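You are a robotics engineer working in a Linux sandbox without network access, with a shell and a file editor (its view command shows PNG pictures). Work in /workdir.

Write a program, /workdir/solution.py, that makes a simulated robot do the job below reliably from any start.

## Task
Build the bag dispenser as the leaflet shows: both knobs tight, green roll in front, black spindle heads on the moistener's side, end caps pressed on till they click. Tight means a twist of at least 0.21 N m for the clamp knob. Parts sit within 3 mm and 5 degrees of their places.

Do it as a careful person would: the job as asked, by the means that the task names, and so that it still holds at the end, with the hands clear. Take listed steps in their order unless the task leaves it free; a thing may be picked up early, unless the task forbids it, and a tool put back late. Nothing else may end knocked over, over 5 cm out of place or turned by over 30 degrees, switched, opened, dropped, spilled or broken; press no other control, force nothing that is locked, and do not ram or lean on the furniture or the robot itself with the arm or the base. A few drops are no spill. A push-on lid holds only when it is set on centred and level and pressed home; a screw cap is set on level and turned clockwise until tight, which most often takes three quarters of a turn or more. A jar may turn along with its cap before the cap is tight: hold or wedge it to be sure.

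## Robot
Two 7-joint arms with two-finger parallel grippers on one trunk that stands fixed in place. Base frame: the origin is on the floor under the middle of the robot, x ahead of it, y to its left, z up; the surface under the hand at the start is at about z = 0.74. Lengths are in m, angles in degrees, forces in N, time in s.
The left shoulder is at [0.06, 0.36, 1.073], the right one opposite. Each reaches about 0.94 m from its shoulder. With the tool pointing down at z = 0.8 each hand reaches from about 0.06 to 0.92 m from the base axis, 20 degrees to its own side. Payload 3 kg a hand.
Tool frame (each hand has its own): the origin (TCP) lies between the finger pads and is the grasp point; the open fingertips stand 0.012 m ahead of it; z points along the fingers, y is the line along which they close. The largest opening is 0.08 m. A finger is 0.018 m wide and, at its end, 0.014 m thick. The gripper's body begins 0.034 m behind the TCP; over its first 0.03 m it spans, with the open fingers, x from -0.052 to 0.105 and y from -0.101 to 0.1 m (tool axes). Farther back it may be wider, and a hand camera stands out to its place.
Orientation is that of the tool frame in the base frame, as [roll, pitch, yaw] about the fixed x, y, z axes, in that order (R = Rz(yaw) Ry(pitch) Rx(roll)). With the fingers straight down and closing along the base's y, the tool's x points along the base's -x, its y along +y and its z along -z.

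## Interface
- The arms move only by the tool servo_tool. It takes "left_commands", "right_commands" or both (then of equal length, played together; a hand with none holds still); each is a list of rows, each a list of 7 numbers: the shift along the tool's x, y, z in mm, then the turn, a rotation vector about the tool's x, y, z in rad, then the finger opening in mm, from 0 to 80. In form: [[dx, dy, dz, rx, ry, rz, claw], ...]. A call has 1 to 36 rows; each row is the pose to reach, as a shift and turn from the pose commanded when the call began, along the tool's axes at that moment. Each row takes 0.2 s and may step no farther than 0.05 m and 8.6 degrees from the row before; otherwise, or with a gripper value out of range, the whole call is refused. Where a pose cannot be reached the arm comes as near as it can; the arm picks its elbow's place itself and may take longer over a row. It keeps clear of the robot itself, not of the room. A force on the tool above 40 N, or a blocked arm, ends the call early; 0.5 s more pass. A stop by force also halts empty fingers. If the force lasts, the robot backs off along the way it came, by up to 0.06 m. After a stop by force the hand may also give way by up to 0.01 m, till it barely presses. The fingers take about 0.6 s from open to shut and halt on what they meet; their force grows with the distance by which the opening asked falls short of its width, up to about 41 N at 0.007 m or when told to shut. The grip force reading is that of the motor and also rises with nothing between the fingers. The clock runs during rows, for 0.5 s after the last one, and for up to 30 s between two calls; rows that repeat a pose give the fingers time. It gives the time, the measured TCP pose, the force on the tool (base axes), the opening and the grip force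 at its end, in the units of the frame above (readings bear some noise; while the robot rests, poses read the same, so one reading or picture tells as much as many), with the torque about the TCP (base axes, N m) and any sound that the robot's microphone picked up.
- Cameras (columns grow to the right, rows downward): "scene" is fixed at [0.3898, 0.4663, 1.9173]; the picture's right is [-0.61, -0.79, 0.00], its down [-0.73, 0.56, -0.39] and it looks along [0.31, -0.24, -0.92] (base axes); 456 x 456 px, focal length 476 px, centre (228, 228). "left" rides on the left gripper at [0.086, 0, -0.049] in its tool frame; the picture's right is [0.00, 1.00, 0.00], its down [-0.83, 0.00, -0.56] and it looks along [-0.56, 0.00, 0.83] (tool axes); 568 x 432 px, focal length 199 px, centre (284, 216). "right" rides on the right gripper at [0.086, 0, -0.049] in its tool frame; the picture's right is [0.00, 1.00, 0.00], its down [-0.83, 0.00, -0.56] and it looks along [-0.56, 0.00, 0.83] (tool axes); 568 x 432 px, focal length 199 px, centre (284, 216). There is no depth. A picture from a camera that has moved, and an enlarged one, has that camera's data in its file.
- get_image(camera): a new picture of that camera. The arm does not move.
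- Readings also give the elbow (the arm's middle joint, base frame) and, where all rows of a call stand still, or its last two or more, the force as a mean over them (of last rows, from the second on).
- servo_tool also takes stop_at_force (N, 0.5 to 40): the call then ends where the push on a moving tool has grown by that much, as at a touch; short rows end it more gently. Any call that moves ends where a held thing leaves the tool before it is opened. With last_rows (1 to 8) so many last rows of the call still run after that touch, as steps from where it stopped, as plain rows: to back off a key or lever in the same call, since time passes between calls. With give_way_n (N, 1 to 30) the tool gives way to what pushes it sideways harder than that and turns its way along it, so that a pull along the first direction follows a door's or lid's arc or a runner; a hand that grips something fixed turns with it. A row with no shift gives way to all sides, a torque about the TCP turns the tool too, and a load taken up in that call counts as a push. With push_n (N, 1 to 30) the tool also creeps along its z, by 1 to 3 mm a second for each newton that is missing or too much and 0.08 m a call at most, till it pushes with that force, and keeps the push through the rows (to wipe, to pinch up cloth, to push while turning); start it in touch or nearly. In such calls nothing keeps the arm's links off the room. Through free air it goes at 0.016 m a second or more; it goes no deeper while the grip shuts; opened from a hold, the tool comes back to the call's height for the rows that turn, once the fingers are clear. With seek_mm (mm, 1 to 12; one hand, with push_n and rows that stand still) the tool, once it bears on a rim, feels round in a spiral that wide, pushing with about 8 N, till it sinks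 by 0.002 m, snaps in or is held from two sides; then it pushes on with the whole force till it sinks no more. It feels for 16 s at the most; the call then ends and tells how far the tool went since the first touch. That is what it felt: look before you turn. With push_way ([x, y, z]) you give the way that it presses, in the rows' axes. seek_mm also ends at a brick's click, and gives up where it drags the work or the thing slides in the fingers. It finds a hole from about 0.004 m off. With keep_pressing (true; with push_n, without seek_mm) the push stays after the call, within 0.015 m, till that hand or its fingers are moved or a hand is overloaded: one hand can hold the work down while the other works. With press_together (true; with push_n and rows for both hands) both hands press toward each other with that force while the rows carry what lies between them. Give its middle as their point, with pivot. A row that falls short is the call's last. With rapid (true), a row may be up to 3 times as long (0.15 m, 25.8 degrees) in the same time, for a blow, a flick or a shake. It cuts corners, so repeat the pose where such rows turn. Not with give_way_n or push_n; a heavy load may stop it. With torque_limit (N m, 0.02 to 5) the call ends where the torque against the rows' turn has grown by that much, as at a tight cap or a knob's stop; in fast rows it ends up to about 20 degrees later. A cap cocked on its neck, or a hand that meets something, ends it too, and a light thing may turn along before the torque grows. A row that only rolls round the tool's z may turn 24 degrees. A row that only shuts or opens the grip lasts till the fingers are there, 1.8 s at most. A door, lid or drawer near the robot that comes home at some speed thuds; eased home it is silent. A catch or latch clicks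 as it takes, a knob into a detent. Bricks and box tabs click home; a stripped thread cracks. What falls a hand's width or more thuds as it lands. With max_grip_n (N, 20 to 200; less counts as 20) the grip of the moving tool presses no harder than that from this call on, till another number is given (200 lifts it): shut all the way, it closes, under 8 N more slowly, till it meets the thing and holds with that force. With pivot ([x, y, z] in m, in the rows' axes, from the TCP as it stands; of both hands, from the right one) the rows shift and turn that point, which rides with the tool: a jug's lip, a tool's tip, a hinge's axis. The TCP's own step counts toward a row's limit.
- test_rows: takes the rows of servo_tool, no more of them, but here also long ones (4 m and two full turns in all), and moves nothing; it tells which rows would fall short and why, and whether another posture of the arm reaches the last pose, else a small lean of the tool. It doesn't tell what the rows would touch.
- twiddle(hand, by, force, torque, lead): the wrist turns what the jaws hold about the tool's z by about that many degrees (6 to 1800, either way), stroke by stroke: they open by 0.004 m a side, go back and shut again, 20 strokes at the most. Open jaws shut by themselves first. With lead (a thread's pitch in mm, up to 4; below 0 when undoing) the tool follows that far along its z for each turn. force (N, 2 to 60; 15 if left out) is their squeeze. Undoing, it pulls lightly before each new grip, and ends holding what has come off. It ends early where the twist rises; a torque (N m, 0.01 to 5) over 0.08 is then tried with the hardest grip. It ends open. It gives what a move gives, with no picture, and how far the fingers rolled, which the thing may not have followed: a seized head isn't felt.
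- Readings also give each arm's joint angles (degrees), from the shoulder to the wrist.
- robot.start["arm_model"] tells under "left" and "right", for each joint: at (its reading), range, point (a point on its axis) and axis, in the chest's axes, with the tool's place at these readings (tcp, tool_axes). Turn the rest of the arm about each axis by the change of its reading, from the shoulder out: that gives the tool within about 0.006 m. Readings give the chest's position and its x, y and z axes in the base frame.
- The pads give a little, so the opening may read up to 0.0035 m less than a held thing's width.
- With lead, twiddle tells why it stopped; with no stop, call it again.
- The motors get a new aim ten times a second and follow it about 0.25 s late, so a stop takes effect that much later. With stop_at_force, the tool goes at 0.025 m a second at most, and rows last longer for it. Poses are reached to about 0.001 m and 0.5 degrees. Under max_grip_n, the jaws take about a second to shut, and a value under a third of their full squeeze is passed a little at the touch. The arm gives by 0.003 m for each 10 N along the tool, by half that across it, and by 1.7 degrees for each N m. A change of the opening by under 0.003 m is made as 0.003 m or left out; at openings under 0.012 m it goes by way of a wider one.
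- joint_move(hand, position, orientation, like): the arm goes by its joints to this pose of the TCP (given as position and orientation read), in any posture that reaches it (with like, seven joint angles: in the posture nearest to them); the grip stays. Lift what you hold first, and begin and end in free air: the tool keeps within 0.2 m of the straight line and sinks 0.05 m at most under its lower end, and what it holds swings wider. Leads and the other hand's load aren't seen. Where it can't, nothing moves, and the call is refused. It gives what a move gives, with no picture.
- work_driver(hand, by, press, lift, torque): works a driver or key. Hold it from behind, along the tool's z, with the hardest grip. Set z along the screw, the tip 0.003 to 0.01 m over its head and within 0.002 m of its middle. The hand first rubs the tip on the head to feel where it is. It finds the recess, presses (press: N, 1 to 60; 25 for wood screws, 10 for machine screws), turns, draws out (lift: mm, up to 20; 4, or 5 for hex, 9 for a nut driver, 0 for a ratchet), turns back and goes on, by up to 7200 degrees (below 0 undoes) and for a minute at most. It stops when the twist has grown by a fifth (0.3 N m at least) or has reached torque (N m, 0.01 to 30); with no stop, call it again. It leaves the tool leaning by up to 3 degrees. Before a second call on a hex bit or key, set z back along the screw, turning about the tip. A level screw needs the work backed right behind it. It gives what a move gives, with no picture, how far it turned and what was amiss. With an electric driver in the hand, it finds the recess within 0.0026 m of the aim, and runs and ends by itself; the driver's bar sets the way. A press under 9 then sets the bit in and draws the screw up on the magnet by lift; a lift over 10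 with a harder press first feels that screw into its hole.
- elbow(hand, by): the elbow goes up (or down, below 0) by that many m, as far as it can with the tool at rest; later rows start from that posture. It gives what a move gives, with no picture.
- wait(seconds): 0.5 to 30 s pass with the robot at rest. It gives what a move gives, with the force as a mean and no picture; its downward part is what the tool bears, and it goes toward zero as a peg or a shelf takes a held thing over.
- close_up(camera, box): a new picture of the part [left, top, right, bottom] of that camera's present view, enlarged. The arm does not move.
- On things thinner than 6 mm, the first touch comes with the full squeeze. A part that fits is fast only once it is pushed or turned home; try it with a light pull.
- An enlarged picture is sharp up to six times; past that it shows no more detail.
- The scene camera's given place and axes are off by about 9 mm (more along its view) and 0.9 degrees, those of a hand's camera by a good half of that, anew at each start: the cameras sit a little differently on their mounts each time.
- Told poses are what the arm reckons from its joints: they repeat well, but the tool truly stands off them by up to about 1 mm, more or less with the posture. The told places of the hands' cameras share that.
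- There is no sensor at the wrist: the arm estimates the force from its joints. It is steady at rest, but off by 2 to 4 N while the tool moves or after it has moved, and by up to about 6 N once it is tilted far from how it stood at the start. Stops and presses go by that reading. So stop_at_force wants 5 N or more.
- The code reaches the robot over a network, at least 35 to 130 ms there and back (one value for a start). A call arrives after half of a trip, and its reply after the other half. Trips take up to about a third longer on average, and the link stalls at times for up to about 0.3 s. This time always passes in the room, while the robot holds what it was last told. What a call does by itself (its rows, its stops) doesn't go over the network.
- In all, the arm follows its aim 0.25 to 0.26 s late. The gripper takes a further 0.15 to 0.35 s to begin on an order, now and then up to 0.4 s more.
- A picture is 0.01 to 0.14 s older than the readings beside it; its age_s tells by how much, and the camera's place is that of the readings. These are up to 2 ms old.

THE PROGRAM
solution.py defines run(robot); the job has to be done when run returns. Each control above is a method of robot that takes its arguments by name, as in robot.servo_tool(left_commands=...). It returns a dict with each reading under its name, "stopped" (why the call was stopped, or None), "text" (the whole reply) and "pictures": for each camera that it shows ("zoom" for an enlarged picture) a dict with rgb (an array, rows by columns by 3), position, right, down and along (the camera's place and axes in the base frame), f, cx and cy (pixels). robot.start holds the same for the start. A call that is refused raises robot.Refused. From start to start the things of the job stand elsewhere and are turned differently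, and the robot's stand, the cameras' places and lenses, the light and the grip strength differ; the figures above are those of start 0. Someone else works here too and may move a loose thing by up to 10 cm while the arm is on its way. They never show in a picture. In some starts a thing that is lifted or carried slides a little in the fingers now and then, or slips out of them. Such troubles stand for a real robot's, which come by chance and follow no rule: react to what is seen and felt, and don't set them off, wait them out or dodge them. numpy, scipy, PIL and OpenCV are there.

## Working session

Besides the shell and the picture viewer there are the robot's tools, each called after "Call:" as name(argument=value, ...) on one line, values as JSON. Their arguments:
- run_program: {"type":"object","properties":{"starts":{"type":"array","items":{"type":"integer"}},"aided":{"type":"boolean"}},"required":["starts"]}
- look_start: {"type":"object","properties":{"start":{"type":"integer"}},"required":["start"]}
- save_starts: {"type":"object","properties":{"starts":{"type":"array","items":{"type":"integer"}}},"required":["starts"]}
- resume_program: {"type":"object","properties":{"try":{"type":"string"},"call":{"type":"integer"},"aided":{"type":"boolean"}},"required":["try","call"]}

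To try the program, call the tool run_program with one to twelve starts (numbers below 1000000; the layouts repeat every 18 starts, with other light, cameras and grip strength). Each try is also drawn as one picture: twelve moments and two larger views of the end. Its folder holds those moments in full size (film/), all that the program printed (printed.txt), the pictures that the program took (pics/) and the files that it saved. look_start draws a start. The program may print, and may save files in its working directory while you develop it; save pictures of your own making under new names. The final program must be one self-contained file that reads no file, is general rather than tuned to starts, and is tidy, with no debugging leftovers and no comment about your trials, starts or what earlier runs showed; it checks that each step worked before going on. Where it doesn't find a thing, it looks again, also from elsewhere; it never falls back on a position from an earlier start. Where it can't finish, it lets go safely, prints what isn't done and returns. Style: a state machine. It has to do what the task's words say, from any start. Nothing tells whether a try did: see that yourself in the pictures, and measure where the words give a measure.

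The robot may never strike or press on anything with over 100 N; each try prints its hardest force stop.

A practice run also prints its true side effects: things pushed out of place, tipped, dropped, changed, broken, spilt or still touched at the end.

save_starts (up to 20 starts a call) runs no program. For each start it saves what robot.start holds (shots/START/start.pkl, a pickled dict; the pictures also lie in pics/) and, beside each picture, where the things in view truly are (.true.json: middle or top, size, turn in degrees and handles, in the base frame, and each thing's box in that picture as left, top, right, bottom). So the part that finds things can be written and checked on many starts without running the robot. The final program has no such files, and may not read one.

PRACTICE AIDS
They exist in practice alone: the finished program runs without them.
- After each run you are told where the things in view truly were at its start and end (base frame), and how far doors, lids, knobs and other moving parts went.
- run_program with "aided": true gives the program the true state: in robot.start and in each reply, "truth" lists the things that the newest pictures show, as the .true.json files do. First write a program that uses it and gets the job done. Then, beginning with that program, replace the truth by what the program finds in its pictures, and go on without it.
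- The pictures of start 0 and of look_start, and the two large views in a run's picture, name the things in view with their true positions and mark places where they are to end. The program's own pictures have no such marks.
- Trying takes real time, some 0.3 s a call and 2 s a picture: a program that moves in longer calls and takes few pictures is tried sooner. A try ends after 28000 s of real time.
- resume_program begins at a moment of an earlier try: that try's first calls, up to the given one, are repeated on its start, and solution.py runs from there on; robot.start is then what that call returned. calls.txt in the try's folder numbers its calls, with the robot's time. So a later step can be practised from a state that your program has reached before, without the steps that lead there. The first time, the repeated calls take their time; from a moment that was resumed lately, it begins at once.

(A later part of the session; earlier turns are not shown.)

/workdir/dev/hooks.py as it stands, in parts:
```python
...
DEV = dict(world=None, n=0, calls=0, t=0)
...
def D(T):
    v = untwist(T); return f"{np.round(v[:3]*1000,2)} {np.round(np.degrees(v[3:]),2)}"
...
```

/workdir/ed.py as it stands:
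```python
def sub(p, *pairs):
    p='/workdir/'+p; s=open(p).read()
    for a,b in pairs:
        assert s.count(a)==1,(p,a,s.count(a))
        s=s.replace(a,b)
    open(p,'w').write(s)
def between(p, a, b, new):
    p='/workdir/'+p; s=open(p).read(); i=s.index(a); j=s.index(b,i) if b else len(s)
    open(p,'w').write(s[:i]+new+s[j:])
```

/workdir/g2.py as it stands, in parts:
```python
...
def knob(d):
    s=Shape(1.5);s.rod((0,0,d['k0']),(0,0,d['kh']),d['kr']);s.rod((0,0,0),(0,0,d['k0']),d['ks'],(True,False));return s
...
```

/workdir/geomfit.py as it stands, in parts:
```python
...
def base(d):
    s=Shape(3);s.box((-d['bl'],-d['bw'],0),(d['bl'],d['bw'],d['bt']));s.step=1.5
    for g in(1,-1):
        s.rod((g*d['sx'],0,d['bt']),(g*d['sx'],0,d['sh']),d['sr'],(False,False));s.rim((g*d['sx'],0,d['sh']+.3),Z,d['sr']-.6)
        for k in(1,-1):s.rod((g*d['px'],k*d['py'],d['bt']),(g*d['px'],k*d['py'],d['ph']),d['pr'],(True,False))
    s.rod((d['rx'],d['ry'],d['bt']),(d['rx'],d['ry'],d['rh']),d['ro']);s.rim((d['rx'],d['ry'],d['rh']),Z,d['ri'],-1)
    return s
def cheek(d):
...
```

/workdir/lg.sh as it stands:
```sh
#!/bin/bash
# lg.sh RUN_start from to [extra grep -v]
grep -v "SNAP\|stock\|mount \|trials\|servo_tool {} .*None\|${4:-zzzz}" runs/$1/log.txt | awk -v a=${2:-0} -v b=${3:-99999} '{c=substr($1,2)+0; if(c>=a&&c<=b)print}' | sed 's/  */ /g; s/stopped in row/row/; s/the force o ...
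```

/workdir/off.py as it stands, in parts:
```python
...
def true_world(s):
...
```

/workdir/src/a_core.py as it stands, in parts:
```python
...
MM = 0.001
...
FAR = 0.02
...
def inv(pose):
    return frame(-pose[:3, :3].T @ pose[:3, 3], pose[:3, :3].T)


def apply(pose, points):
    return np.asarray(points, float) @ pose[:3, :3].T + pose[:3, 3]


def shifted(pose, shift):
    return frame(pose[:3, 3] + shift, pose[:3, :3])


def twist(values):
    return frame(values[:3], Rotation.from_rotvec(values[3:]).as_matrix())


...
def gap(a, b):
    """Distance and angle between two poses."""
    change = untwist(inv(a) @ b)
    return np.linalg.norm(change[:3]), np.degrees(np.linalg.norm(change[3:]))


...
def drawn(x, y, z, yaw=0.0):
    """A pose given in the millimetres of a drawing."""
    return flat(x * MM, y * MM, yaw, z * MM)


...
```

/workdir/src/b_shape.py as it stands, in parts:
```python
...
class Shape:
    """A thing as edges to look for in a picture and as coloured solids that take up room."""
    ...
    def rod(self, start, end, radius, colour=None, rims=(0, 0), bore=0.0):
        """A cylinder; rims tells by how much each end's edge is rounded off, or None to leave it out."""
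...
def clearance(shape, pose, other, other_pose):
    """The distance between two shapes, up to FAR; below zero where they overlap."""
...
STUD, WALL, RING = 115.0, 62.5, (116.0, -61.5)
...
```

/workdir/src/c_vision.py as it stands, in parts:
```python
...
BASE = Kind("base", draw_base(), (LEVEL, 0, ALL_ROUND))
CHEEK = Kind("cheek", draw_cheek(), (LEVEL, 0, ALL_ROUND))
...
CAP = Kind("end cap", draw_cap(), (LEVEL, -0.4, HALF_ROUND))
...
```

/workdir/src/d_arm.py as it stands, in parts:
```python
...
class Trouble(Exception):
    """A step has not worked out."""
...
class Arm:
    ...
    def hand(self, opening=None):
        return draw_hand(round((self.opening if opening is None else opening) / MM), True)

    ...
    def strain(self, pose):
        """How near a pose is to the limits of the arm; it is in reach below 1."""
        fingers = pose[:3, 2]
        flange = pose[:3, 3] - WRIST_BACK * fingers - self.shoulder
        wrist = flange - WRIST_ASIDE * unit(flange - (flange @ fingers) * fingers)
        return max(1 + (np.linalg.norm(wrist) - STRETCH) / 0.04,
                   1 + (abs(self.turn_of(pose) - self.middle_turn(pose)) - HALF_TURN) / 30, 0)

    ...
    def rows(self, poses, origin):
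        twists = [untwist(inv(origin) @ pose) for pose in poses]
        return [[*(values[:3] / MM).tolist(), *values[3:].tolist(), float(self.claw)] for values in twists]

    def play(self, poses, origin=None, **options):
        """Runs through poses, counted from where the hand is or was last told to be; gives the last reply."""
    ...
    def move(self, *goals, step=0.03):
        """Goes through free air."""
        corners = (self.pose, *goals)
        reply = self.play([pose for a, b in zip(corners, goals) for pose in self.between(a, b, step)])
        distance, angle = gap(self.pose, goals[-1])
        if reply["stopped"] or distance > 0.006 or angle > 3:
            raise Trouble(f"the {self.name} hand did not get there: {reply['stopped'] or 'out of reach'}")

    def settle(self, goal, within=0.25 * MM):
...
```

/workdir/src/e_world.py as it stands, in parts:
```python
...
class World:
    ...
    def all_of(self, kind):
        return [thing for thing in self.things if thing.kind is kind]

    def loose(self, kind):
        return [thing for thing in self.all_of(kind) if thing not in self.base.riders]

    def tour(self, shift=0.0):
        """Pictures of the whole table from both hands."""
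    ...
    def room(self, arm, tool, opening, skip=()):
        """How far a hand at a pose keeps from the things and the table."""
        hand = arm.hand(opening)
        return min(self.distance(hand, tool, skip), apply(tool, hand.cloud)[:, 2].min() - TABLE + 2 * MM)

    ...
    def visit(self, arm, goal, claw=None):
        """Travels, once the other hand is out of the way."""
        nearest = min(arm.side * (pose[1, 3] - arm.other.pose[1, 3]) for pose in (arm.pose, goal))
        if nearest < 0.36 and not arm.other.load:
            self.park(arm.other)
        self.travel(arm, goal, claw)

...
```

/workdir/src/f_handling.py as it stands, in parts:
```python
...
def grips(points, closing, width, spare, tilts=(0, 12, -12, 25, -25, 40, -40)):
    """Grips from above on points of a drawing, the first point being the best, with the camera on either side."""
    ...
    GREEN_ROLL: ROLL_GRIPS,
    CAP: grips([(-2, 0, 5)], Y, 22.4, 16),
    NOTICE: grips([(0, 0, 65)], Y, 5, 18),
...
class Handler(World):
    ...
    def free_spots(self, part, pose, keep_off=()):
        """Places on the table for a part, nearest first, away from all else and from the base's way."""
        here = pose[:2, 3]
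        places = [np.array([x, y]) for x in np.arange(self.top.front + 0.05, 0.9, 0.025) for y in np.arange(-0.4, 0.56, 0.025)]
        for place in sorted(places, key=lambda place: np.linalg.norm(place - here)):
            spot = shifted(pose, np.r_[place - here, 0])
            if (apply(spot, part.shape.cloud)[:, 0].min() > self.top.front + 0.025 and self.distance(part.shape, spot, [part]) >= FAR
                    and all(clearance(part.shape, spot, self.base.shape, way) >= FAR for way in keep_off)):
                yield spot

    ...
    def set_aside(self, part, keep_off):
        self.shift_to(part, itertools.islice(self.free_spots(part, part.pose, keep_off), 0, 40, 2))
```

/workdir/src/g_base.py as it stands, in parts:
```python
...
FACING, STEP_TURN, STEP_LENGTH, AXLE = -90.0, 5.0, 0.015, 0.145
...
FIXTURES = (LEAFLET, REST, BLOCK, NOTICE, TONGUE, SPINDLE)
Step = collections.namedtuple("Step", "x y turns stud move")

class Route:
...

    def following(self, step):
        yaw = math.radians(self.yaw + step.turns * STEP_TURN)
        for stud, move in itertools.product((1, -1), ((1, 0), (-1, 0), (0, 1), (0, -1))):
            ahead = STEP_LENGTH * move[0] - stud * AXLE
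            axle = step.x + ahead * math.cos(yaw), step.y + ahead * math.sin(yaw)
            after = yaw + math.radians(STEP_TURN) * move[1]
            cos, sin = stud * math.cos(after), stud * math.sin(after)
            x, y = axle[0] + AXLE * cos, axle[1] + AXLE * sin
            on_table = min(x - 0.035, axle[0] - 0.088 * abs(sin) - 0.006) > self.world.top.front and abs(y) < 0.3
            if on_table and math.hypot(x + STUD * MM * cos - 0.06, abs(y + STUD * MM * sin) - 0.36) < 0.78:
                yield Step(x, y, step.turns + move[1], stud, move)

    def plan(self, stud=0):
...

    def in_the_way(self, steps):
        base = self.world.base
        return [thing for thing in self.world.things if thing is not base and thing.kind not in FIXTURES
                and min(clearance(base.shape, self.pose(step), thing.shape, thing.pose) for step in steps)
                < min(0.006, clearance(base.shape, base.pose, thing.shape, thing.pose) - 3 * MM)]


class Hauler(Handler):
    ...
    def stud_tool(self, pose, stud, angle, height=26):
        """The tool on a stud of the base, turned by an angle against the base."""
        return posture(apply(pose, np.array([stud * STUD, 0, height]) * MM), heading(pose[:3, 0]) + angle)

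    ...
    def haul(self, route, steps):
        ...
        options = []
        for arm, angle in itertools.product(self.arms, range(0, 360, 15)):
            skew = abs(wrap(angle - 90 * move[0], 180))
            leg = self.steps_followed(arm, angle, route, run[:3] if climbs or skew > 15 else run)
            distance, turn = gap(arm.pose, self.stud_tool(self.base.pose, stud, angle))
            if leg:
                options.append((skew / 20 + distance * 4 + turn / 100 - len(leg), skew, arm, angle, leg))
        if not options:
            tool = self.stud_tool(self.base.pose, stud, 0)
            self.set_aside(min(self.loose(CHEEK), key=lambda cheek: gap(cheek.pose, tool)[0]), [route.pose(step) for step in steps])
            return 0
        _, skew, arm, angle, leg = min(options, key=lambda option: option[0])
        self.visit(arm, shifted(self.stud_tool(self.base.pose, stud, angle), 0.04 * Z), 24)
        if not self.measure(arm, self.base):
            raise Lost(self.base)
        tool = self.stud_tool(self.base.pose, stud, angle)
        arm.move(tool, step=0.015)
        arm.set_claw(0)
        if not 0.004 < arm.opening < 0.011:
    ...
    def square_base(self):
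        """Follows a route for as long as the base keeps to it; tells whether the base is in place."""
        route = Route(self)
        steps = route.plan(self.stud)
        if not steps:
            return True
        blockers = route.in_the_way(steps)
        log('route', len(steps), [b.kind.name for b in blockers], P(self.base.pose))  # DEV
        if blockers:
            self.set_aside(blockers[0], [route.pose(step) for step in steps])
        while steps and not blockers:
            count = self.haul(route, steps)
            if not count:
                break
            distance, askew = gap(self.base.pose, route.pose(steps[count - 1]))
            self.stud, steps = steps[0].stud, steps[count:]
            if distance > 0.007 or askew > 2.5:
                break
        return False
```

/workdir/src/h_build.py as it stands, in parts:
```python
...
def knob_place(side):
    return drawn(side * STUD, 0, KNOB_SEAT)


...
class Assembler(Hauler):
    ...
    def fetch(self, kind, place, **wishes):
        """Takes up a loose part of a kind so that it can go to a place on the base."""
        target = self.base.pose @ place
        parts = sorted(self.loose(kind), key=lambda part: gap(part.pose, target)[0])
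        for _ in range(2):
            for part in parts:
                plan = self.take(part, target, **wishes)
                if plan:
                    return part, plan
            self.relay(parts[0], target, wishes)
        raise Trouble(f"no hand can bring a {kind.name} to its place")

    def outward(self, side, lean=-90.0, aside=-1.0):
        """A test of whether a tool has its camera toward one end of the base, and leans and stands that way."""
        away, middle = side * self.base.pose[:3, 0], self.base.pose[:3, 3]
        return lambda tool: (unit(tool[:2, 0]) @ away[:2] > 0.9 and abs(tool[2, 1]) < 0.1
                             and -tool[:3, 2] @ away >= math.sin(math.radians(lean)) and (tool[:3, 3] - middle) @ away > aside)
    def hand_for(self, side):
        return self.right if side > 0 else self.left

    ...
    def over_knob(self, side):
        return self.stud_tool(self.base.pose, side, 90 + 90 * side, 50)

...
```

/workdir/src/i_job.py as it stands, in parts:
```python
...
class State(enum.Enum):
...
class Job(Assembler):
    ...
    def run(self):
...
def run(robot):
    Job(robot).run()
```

```bash
cd /workdir
python3 - <<'EOF'
from ed import *
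sub('src/d_arm.py',
('''        corners = (self.pose, *goals)
        reply = self.play([pose for a, b in zip(corners, goals) for pose in self.between(a, b, step)])
        distance, angle = gap(self.pose, goals[-1])
        if reply["stopped"] or distance > 0.006 or angle > 3:
            raise Trouble(f"the {self.name} hand did not get there: {reply['stopped'] or 'out of reach'}")
''','''        for _ in range(2):
            corners = (self.pose, *goals)
            reply = self.play([pose for a, b in zip(corners, goals) for pose in self.between(a, b, step)])
            distance, angle = gap(self.pose, goals[-1])
            if not reply["stopped"] and distance < 0.005 and angle < 3:
                return
            log('   missed', D(inv(goals[-1]) @ self.pose), reply['text'].splitlines()[-1])  # DEV
            if reply["stopped"] or distance > 0.015 or angle > 6:
                break
            goals = goals[-1:]
        raise Trouble(f"the {self.name} hand did not get there: {reply['stopped'] or 'out of reach'}")
'''))
sub('src/g_base.py',
('''            if on_table and math.hypot(x + STUD * MM * cos - 0.06, abs(y + STUD * MM * sin) - 0.36) < 0.78:
                yield Step(x, y, step.turns + move[1], stud, move)
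''','''            following = Step(x, y, step.turns + move[1], stud, move)
            if on_table and max(self.stretch(step, stud), self.stretch(following, stud)) < 0.78:
                yield following
'''),
('''    def following(self, step):''','''    def stretch(self, step, stud):
        """How far a stud is from the nearer shoulder."""
        yaw, arm = math.radians(self.yaw + step.turns * STEP_TURN), stud * STUD * MM
        return math.hypot(step.x + arm * math.cos(yaw) - 0.06, abs(step.y + arm * math.sin(yaw)) - 0.36)

    def following(self, step):'''),
('''            tool = self.stud_tool(self.base.pose, stud, 0)
            self.set_aside(min(self.loose(CHEEK), key=lambda cheek: gap(cheek.pose, tool)[0]), [route.pose(step) for step in steps])
''','''            tool = self.stud_tool(self.base.pose, stud, 0)
            self.set_aside(min(self.loose(CHEEK), key=lambda cheek: gap(cheek.pose, tool)[0]), route.swept(steps))
'''),
("self.set_aside(blockers[0], [route.pose(step) for step in steps])","self.set_aside(blockers[0], route.swept(steps))"),
('''    def in_the_way(self, steps):''','''    def swept(self, steps):
        """The room that the base and the hand on its stud take up along some steps."""
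        return [(shape, self.pose(step) @ drawn(x * step.stud, 0, 0)) for step in steps for shape, x in ((BASE.shape, 0), (ELBOW_ROOM, STUD))]

    def in_the_way(self, steps):'''),
('Step = collections','ELBOW_ROOM = Shape(30)\nELBOW_ROOM.rod((0, 0, 55), (0, 0, 100), 100)\nStep = collections'))
sub('src/f_handling.py',
("all(clearance(part.shape, spot, self.base.shape, way) >= FAR for way in keep_off)","all(clearance(part.shape, spot, *taken) >= FAR for taken in keep_off)"),
("    CAP: grips([(-2, 0, 5)], Y, 22.4, 16),","    CAP: grips([(-2, 0, 5)], Y, 22.4, 16) + [grip._replace(cost=1) for grip in grips([(0, 0, 5)], X, 20, 14)],"))
EOF
cat > kin.py <<'EOF'
# offline kinematic harness: whole job on true layouts, no vision, no physics
from off import *
import time, traceback
QUIET = os.environ.get('V') is None
LINES = []
def log(*a):
    line = ' '.join(map(str, a)); LINES.append(line)
    if not QUIET: print(line, flush=True)
import off
for k, v in dict(log=log, snap=lambda *a: None, report=lambda *a: None).items(): setattr(off, k, v)
class Refused(Exception): pass
class Fake:
    Refused = Refused
    def __init__(self, w): self.w = w; self.t = 0; self.calls = 0; self.warn = collections.Counter(); self.picks = 0; self.held = {}
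    def width(self, arm, pose):
        pts = np.stack(np.meshgrid([-6, 0, 6], np.arange(-40, 40.1, .5), [-4, 2, 8, 11]), -1).reshape(-1, 3) * MM
        pts = pts[np.abs(pts[:, 1]) <= arm.opening / 2 + 1e-4]
        ys = [pts[t.shape.distance(apply(inv(t.pose) @ pose, pts)) < 0, 1] for t in self.w.things]
        ys = np.concatenate(ys); return float(np.ptp(ys)) if len(ys) else 0.0
    def servo_tool(self, **k):
        r = dict(stopped=None, time_s=self.t, text='x'); self.calls += 1
        for a in self.w.arms:
            pose, opening = a.pose, a.opening; rows = k.get(a.name + '_commands')
            if rows:
                assert 1 <= len(rows) <= 36
                prev = a.pose
                for n, row in enumerate(rows):
                    pose = a.pose @ twist(np.r_[np.array(row[:3]) * MM, row[3:6]]); d, an = gap(prev, pose); prev = pose
                    if d > .0501 or an > 8.6: raise Refused(f'step {d} {an}')
                    where = next(f.name for f in traceback.extract_stack()[::-1] if f.name not in ('servo_tool', 'call', 'play', 'move', 'travel', 'visit', 'settle', 'feel', 'set_claw', '<genexpr>')) if n == 0 else where
                    if a.strain(pose) > 1.15: self.warn[f'strain {where}'] += 1
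                    if n % 2 == 0 or n == len(rows) - 1:
                        if clearance(a.hand(), pose, a.other.hand(), a.other.pose) < 0.012: self.warn[f'hands {where}'] += 1
                        if where not in ('haul', 'slide_block', 'back_up', 'centre_roll', 'seat', 'put_down', 'set_cap', 'press_cap', 'release', 'grasp'):
                            if self.w.room(a, pose, a.opening, [a.load]) < -1 * MM: self.warn[f'room {where}'] += 1
                self.t += .2 * len(rows) + .5
                claw = rows[-1][6] * MM
                opening = claw if claw > 0 else a.opening if a.load else self.width(a, pose)
            r.update({a.name + '_position': pose[:3, 3], a.name + '_orientation': Rotation.from_matrix(pose[:3, :3]).as_euler('xyz', degrees=True),
                      a.name + '_gripper_width': opening, a.name + '_contact_force': [0, 0, 0], a.name + '_torque': [0, 0, 0], a.name + '_finger_force': 0})
        return r
class Dry(Job):
    def measure(self, *a, **k): return True
    def sight(self, *a, **k): pass
    def on_survey(self): self.tour(); return State.BASE
    def tighten(self, knob, side):
        arm = self.hand_for(side); self.visit(arm, shifted(self.over_knob(side), 0.03 * Z), 42); arm.move(self.over_knob(side)); knob.pose = self.base.pose @ knob_place(side)
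        arm.move(shifted(self.over_knob(side), 0.06 * Z))
    def squeeze(self): return True
    def inspect(self, *a, **k): return np.zeros(3)
    def on_inspect(self): self.done = True; return State.END
Arm.look = lambda *a, **k: None
Arm.call = off._call
def dry(s):
    t = true_world(s); w = Dry(t.left.robot); w.things, w.base, w.block, w.top = t.things, t.base, t.block, t.top; w.done = False
    for c in w.all_of(CAP):
        if c.pose[1, 0] > 0: c.pose = c.pose @ drawn(0, 0, 0, 180)
    rb = Fake(w)
    for a in w.arms: a.robot = rb
    LINES.clear(); return w, rb
def summary(s, w, rb, t0):
    takes = [l.split()[1] for l in LINES if l.startswith('take')]
    print(s, 'OK ' if w.done else 'FAIL', f'{time.time()-t0:.0f}s sim {rb.t:.0f} hauls', sum('haul' in l for l in LINES), 'takes', len(takes), dict(collections.Counter(takes) - collections.Counter(cheek=2, knob=2, red=1, green=1, spindle=2, end=2, notice=1, tongue=1, moistener=1)),
          dict(rb.warn), set(l[:110] for l in LINES if 'TROUBLE' in l), flush=True)
if __name__ == '__main__':
    import io, contextlib
    for s in map(int, sys.argv[1:]):
        t0 = time.time(); w, rb = dry(s)
        with contextlib.redirect_stdout(io.StringIO() if QUIET else sys.stdout): w.run()
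        summary(s, w, rb, t0)
EOF
(timeout 560 python3 kin.py 0 2 4 6 8 10 12 14 16 > tmp/o1.txt 2>&1 &  timeout 560 python3 kin.py 1 3 5 7 9 11 13 15 17 > tmp/o2.txt 2>&1; wait); cat tmp/o1.txt tmp/o2.txt | cut -c1-400
```

```text
0 OK  13s sim 620 hauls 13 takes 14 {'end': 1} {} set()
2 OK  9s sim 603 hauls 12 takes 13 {} {} set()
4 OK  12s sim 608 hauls 13 takes 13 {} {} set()
6 FAIL 4s sim 368 hauls 2 takes 7 {'cheek': 5} {} {'TROUBLE CHEEKS the cheek is not where it was thought to be'}
8 FAIL 8s sim 541 hauls 17 takes 7 {'cheek': 5} {} {'TROUBLE CHEEKS the cheek is not where it was thought to be'}
10 FAIL 10s sim 532 hauls 16 takes 7 {'cheek': 5} {} {'TROUBLE CHEEKS the cheek is not where it was thought to be'}
12 OK  8s sim 487 hauls 4 takes 13 {} {} set()
14 OK  24s sim 819 hauls 30 takes 13 {} {} set()
16 FAIL 8s sim 445 hauls 10 takes 7 {'cheek': 4} {} {'TROUBLE CHEEKS the cheek is not where it was thought to be'}
1 FAIL 17s sim 678 hauls 28 takes 7 {'cheek': 5} {} {'TROUBLE CHEEKS the cheek is not where it was thought to be'}
3 FAIL 63s sim 526 hauls 20 takes 1 {} {} {'TROUBLE CHEEKS there is no place to which a hand can bring the cheek'}
5 OK  11s sim 560 hauls 7 takes 15 {'knob': 1, 'end': 1} {} set()
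7 FAIL 4s sim 316 hauls 1 takes 6 {'cheek': 4} {} {'TROUBLE CHEEKS the cheek is not where it was thought to be'}
9 FAIL 8s sim 519 hauls 15 takes 6 {'cheek': 4} {} {'TROUBLE CHEEKS the cheek is not where it was thought to be'}
11 FAIL 3s sim 353 hauls 1 takes 7 {'cheek': 5} {} {'TROUBLE CHEEKS the cheek is not where it was thought to be'}
13 OK  14s sim 636 hauls 15 takes 13 {} {} set()
15 OK  12s sim 605 hauls 10 takes 15 {'cheek': 1, 'knob': 1} {} set()
17 OK  12s sim 566 hauls 5 takes 16 {'cheek': 1, 'red': 1, 'end': 1} {} set()
```

```bash
cd /workdir && wc -l src/*.py && cat build.py && ls . dev
```

```text
   95 src/a_core.py
  300 src/b_shape.py
  340 src/c_vision.py
  157 src/d_arm.py
  148 src/e_world.py
  217 src/f_handling.py
  190 src/g_base.py
  344 src/h_build.py
  149 src/i_job.py
 1940 total
import sys,glob
s=''.join(open(f).read() for f in sorted(glob.glob('/workdir/src/*.py')))
if len(sys.argv)==1: s=''.join(l for l in s.splitlines(True) if not l.rstrip().endswith('# DEV'))
else:
    s+=open('/workdir/dev/hooks.py').read()
    if len(sys.argv)>2: s+='\n'+'\n'.join(sys.argv[2:])+'\n'
    s+=open(f'/workdir/dev/m_{sys.argv[1]}.py').read()
compile(s,'solution.py','exec');open('/workdir/solution.py','w').write(s);print(len(s.splitlines()),'lines')
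.:
build.py
cs.py
dev
devlib.py
ed.py
exp1.py
exp2.py
exp3.py
exp4.py
exp5.py
g1.py
g2.py
g3.py
geomfit.py
kin.py
lg.sh
mont.py
off.py
old
pics
pl.py
runs
shots
show.py
solution.py
src
start0
t1.py
t10.py
t2.py
t3.py
t4.py
t5.py
t6.py
t7.py
t8.py
t9.py
tmp

dev:
hooks.py
m_base.py
m_full.py
m_survey.py
m_tour.py
m_x.py
```

```bash
cd /workdir && cat src/a_core.py src/b_shape.py
```

```text
"""Builds the bag dispenser of the leaflet with two arms.

The parts are found by colour, measured by fitting edge models to the hand cameras' pictures,
and put together by a state machine in which every step is checked before the next one begins.
Lengths are in metres and angles in degrees; the part drawings are in millimetres.
"""
import collections
import enum
import functools
import heapq
import itertools
import math

import cv2
import numpy as np
from scipy.spatial.transform import Rotation

MM = 0.001
TABLE = 0.74
HANDS = ("left", "right")
X, Y, Z = np.eye(3)
CLOUD_STEP = 0.006
FAR = 0.02


# ---------------------------------------------------------------- geometry

def rot(axis, degrees):
    return Rotation.from_rotvec(np.asarray(axis, float) * np.radians(degrees)).as_matrix()


def frame(position=(0, 0, 0), axes=np.eye(3)):
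    pose = np.eye(4)
    pose[:3, :3], pose[:3, 3] = axes, position
    return pose


def inv(pose):
    return frame(-pose[:3, :3].T @ pose[:3, 3], pose[:3, :3].T)


def apply(pose, points):
    return np.asarray(points, float) @ pose[:3, :3].T + pose[:3, 3]


def shifted(pose, shift):
    return frame(pose[:3, 3] + shift, pose[:3, :3])


def twist(values):
    return frame(values[:3], Rotation.from_rotvec(values[3:]).as_matrix())


def untwist(pose):
    return np.r_[pose[:3, 3], Rotation.from_matrix(pose[:3, :3]).as_rotvec()]


def gap(a, b):
    """Distance and angle between two poses."""
    change = untwist(inv(a) @ b)
    return np.linalg.norm(change[:3]), np.degrees(np.linalg.norm(change[3:]))


def unit(vector):
    return vector / (np.linalg.norm(vector, axis=-1, keepdims=True) + 1e-12)


def wrap(degrees, period=360.0):
    return (degrees + period / 2) % period - period / 2


def heading(vector):
    return np.degrees(np.arctan2(vector[1], vector[0]))


def flat(x, y, yaw, z=TABLE):
    return frame((x, y, z), rot(Z, yaw))


def drawn(x, y, z, yaw=0.0):
    """A pose given in the millimetres of a drawing."""
    return flat(x * MM, y * MM, yaw, z * MM)


def circle(axis, count):
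    """Unit vectors all round an axis."""
    first = unit(np.cross(axis, Z if abs(axis[2]) < 0.9 else X))
    angle = np.linspace(0, 2 * np.pi, count, endpoint=False)[:, None]
    return np.cos(angle) * first + np.sin(angle) * np.cross(axis, first)


def shares(length, step):
    """Evenly spread fractions of a length, without its ends, as a column."""
    count = int(length / step + 0.6)
    return (np.arange(count)[:, None] + 1) / (count + 1)


# ---------------------------------------------------------------- solids and shapes

class Box:
    def __init__(self, low, high, colour):
        self.low, self.high = np.minimum(low, high) * MM, np.maximum(low, high) * MM
        self.colour = colour

    def distance(self, points):
        beyond = np.maximum(self.low - points, points - self.high)
        return np.linalg.norm(beyond.clip(0), axis=1) + beyond.max(1).clip(None, 0)

    def cuts(self, points, rays, margin):
        near, far = (self.low - margin - points) / rays, (self.high + margin - points) / rays
        return np.minimum(near, far).max(1).clip(0) < np.maximum(near, far).min(1).clip(None, 1)

    def cloud(self):
        """Points along the twelve edges."""
        steps = [np.linspace(a, b, int((b - a) / CLOUD_STEP) + 2) for a, b in zip(self.low, self.high)]
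        grid = np.stack(np.meshgrid(*steps), axis=-1).reshape(-1, 3)
        return grid[(np.isclose(grid, self.low) | np.isclose(grid, self.high)).sum(1) > 1]


class Rod:
    def __init__(self, start, end, radius, colour, bore=0.0):
        self.start, along = np.array(start) * MM, (np.array(end) - start) * MM
        self.axis, self.length = unit(along), np.linalg.norm(along)
        self.radius, self.bore, self.colour = radius * MM, bore * MM, colour

    def _split(self, vectors):
        height = vectors @ self.axis
        return height, vectors - height[:, None] * self.axis

    def distance(self, points):
        height, radial = self._split(points - self.start)
        away = np.linalg.norm(radial, axis=1)
        sideways = np.maximum(away - self.radius, self.bore - away) if self.bore else away - self.radius
        beyond = np.c_[sideways, np.maximum(-height, height - self.length)]
        return np.linalg.norm(beyond.clip(0), axis=1) + beyond.max(1).clip(None, 0)

    def cuts(self, points, rays, margin):
        (height, radial), (climb, way) = self._split(points - self.start), self._split(rays)
        speed = (way ** 2).sum(1) + 1e-15
        middle = -(radial * way).sum(1) / speed
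        half = np.sqrt((middle ** 2 - ((radial ** 2).sum(1) - (self.radius + margin) ** 2) / speed).clip(0))
        near, far = (-margin - height) / (climb + 1e-12), (self.length + margin - height) / (climb + 1e-12)
        enter = np.maximum(middle - half, np.minimum(near, far)).clip(0)
        return enter < np.minimum(middle + half, np.maximum(near, far)).clip(None, 1)

    def cloud(self):
        heights = np.linspace(0, self.length, int(self.length / CLOUD_STEP / 2) + 2)
        spokes = self.radius * circle(self.axis, max(8, int(2 * np.pi * self.radius / CLOUD_STEP)))
        return (self.start + heights[:, None, None] * self.axis + spokes).reshape(-1, 3)

    def flanks(self, eye, step):
        """The two lines along which the rod's side turns away from an eye."""
        toward = self._split((eye - self.start)[None])[1][0]
        ratio = min(self.radius / np.linalg.norm(toward), 1.0)
        middles = self.start + shares(self.length / MM, step) * self.length * self.axis
        for sign in (1, -1):
            normal = ratio * unit(toward) + sign * np.sqrt(1 - ratio ** 2) * np.cross(self.axis, unit(toward))
            yield np.stack(np.broadcast_arrays(middles + self.radius * normal, self.axis, normal), axis=1)


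class Shape:
    """A thing as edges to look for in a picture and as coloured solids that take up room."""

    def __init__(self, step=2.0):
        self.step = step
        self.edges = np.zeros((0, 4, 3))
        self.solids, self.rounds = [], []

    def _add(self, points, tangents, face_a, face_b):
        rows = np.stack(np.broadcast_arrays(points * MM, tangents, face_a, face_b), axis=1)
        self.edges = np.concatenate([self.edges, rows])

    def line(self, a, b, face_a, face_b):
        self._add(a + shares(np.linalg.norm(b - a), self.step) * (b - a), unit(b - a), face_a, face_b)

    def rim(self, centre, axis, radius, side=1):
        """A circular edge of a face that looks along axis; side is -1 for a hole."""
        radial = circle(axis, max(16, int(3 * np.pi * radius / self.step)))
        self._add(np.array(centre) + radius * radial, np.cross(axis, radial), axis, side * radial)

    def outline(self, corners, axis, low, high):
        """The edges of a counter-clockwise outline that is drawn out along a coordinate axis."""
        normal, first, second = np.roll(np.eye(3), -axis, axis=0)
        corners = np.array([u * first + v * second for u, v in corners])
        sides = unit(np.cross(np.roll(corners, -1, axis=0) - corners, normal))
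        for k, corner in enumerate(corners):
            after = corners[(k + 1) % len(corners)]
            self.line(corner + low * normal, after + low * normal, -normal, sides[k])
            self.line(corner + high * normal, after + high * normal, normal, sides[k])
            self.line(corner + low * normal, corner + high * normal, sides[k - 1], sides[k])

    def fill(self, low, high, colour=None):
        self.solids.append(Box(low, high, colour))

    def box(self, low, high, colour=None):
        self.outline([low[:2], (high[0], low[1]), high[:2], (low[0], high[1])], 2, low[2], high[2])
        self.fill(low, high, colour)

    def rod(self, start, end, radius, colour=None, rims=(0, 0), bore=0.0):
        """A cylinder; rims tells by how much each end's edge is rounded off, or None to leave it out."""
        rod = Rod(start, end, radius, colour, bore)
        for centre, axis, rounding in ((start, -rod.axis, rims[0]), (end, rod.axis, rims[1])):
            if rounding is not None:
                self.rim(centre - rounding * axis, axis, radius - rounding)
        self.solids.append(rod)
        self.rounds.append(rod)

    def cloud(self):
        return np.vstack([solid.cloud() for solid in self.solids])

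    def bounds(self):
        return Box(self.cloud.min(0) / MM, self.cloud.max(0) / MM, None)

    def radius(self):
        return np.linalg.norm(self.bounds.high - self.bounds.low) / 2

    def colours(self):
        return sorted({solid.colour for solid in self.solids if solid.colour})

    def distance(self, points, colour=None):
        return np.min([solid.distance(points) for solid in self.solids if colour in (None, solid.colour)], axis=0)

    def seen_from(self, eye):
        """Points, tangents and outward normals (zero on creases) of the edges that face an eye."""
        points, tangents, face_a, face_b = self.edges.transpose(1, 0, 2)
        front_a, front_b = ((face * (eye - points)).sum(1) > 0 for face in (face_a, face_b))
        outward = (face_a + face_b) * (front_a != front_b)[:, None]
        found = [np.stack([points, tangents, outward], axis=1)[front_a | front_b]]
        found += [flank for rod in self.rounds for flank in rod.flanks(eye, self.step)]
        return np.concatenate(found).transpose(1, 0, 2)

    def hides(self, points, eye, margin):
        """Which points are hidden from an eye by the solids, grown by a margin."""
        rays = eye - points
        rays[np.abs(rays) < 1e-9] = 1e-9
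        hidden = self.bounds.cuts(points, rays, abs(margin))
        if hidden.any():
            hidden[hidden] = np.any([solid.cuts(points[hidden], rays[hidden], margin) for solid in self.solids], axis=0)
        return hidden


def clearance(shape, pose, other, other_pose):
    """The distance between two shapes, up to FAR; below zero where they overlap."""
    least = FAR
    for a, b, change in ((shape, other, inv(other_pose) @ pose), (other, shape, inv(pose) @ other_pose)):
        points = apply(change, a.cloud)
        points = points[((points > b.bounds.low - FAR) & (points < b.bounds.high + FAR)).all(1)]
        if len(points):
            least = min(least, b.distance(points).min())
    return least


# ---------------------------------------------------------------- drawings

BASE_TOP, FOOT_TOP, WALL_TOP = 8.0, 5.0, 85.0
STUD, WALL, RING = 115.0, 62.5, (116.0, -61.5)
HOLE, NOTCH, NOTCH_FLOOR, LAP = (36.0, 48.0), 72.0, 65.0, 8.0
SLOT, SLOT_FLOOR = 28.0, 8.0


def draw_base():
    shape = Shape(3)
    shape.outline([(-141.2, -87.2), (141.2, -87.2), (141.2, 87.2), (-141.2, 87.2)], 2, 0, BASE_TOP - 0.2)
    shape.fill((-141, -87, 0), (141, 87, BASE_TOP - 0.2), "grey")
    shape.step = 1.5
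    for side in (1, -1):
        shape.rod((side * STUD, 0, BASE_TOP), (side * STUD, 0, 28), 4, rims=(None, 0.4))
        for y in (24, -24):
            shape.rod((side * 83, y, BASE_TOP), (side * 83, y, 14), 3, rims=(None, None))
    shape.rod((*RING, BASE_TOP), (*RING, 14), 24.5, "black", bore=20.6)
    shape.rim((*RING, 14), Z, 20.6, -1)
    return shape


def draw_cheek():
    shape = Shape(2)
    inner, outer = NOTCH - 3.1, NOTCH + 3.1
    half = [(83, 0), (83, WALL_TOP), (outer, WALL_TOP), (outer, NOTCH_FLOOR), (inner, NOTCH_FLOOR), (inner, WALL_TOP)]
    shape.outline(half + [(-y, z) for y, z in half[::-1]], 0, -2.5, 2.5)
    shape.fill((-2.5, -83, 0), (2.5, 83, NOTCH_FLOOR), "green")
    shape.fill((-2.5, -inner, 0), (2.5, inner, WALL_TOP), "green")
    shape.box((-13.5, -34, 0), (70.5, 34, FOOT_TOP), "green")
    for side in (1, -1):
        shape.fill((-2.5, side * outer, 0), (2.5, side * 83, WALL_TOP), "green")
        shape.rim((20.5, side * 24, FOOT_TOP), Z, 3.4, -1)
        for y in (HOLE[0], -HOLE[0]):
            shape.rim((side * 2.5, y, HOLE[1]), side * X, 6.7, -1)
    shape.rim((STUD - WALL, 0, FOOT_TOP), Z, 4.45, -1)
    return shape


def draw_knob():
    shape = Shape(1.5)
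    shape.rod((0, 0, 17.8), (0, 0, 31), 14.7, "black", rims=(0, 0.4))
    shape.rod((0, 0, 0), (0, 0, 17.8), 8.9, "black", rims=(0, None))
    return shape


def draw_spindle():
    shape = Shape(2)
    shape.rod((-20, 0, 0), (0, 0, 0), 11.7, "black")
    shape.rod((0, 0, 0), (140, 0, 0), 6, "grey", rims=(0, None))
    shape.step = 0.9
    shape.rim((140, 0, 0), X, 6)
    shape.rim((145.8, 0, 0), X, 2.5)
    shape.step = 2.5
    shape.fill((140, -2, -2), (145.5, 2, 2))
    return shape


def draw_roll(colour):
    shape = Shape(2.5)
    shape.rod((-56, 0, 0), (56, 0, 0), 25.8, colour, rims=(0.3, 0.3))
    for side in (1, -1):
        shape.rim((side * 56, 0, 0), side * X, 9.3, -1)
    return shape


def draw_cap():
    shape = Shape(1.2)
    shape.rod((-8, 0, 0), (10, 0, 0), 11.9, "orange", rims=(0, 0.3))
    shape.rod((-10, 0, 0), (-8, 0, 0), 9.9, "orange", rims=(0, None))
    shape.rim((10, 0, 0), X, 7.4, -1)
    return shape


def draw_plate(top, thickness, colour):
    """A plate with two laps in its lower edge; top is the right half of its upper edge, from the end inward."""
    shape = Shape(2)
    inner, outer, height = WALL - 3.1, WALL + 3.1, top[0][1]
    half = [(inner, 0), (inner, LAP), (outer, LAP), (outer, 0), (78, 0)] + top
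    shape.outline([(z, -x) for x, z in half] + [(z, x) for x, z in half[::-1]], 1, -thickness / 2, thickness / 2)
    shape.fill((-78, -thickness / 2, LAP), (78, thickness / 2, height), colour)
    for low, high in ((-78, -outer), (-inner, inner), (outer, 78)):
        shape.fill((low, -thickness / 2, 0), (high, thickness / 2, height), colour)
    return shape


def draw_tongue():
    shape = draw_plate([(78, 32), (38.7, 32), (35, 46), (25, 46), (21.3, 32)], 4.6, None)
    for side in (1, -1):
        shape.fill((side * 25, -2.3, 0), (side * 35, 2.3, 46))
    return shape


def draw_moistener():
    shape = Shape(1.5)
    shape.rod((0, 0, 0), (0, 0, 27.5), 20, "blue", rims=(0.7, 0.7))
    shape.rod((0, 0, 27.5), (0, 0, 32.5), 15, "yellow", rims=(None, 0.4))
    return shape


def draw_rest():
    shape = Shape(3)
    shape.box((-55, -52, 0), (55, 52, 7), "wood")
    for x in (-55, 45):
        for low, high in ((-52, -37), (-23, 23), (37, 52)):
            shape.box((x, low, 7), (x + 10, high, 28), "wood")
    return shape


def draw_block(with_notice):
    shape = Shape(3)
    shape.box((-87.5, -50, 0), (87.5, 50, 20), "wood")
    if with_notice:
        shape.box((-78, SLOT - 2.5, 20), (78, SLOT + 2.5, 83), "grey")
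    return shape


def draw_leaflet():
    shape = Shape(8)
    shape.box((0, -210, 0), (4, 210, 310))
    shape.fill((0, -210, 0), (4, 210, 30), "grey")
    return shape


@functools.cache
def draw_hand(opening, with_camera):
    """The gripper in the tool's frame, at a finger opening in whole millimetres."""
    shape = Shape()
    for side in (1, -1):
        for inner, outer, width, back, front in ((0, 15, 9, -8, 12), (4, 19, 10, -15, -8), (6, 27, 10.5, -40, -15)):
            shape.fill((-width, side * (opening / 2 + inner), back), (width, side * (opening / 2 + outer), front))
    shape.fill((-17, -101, -50), (17, 101, -34))
    shape.fill((-23, -101, -110), (23, 101, -50))
    if with_camera:
        shape.fill((-52, -15, -82), (-23, 15, -45))
        shape.fill((23, -10, -105), (80, 10, -72))
        shape.fill((74, -22, -85), (106, 22, -46))
        shape.rod((0, 0, -110), (0, 0, -230), 48)
    return shape
```

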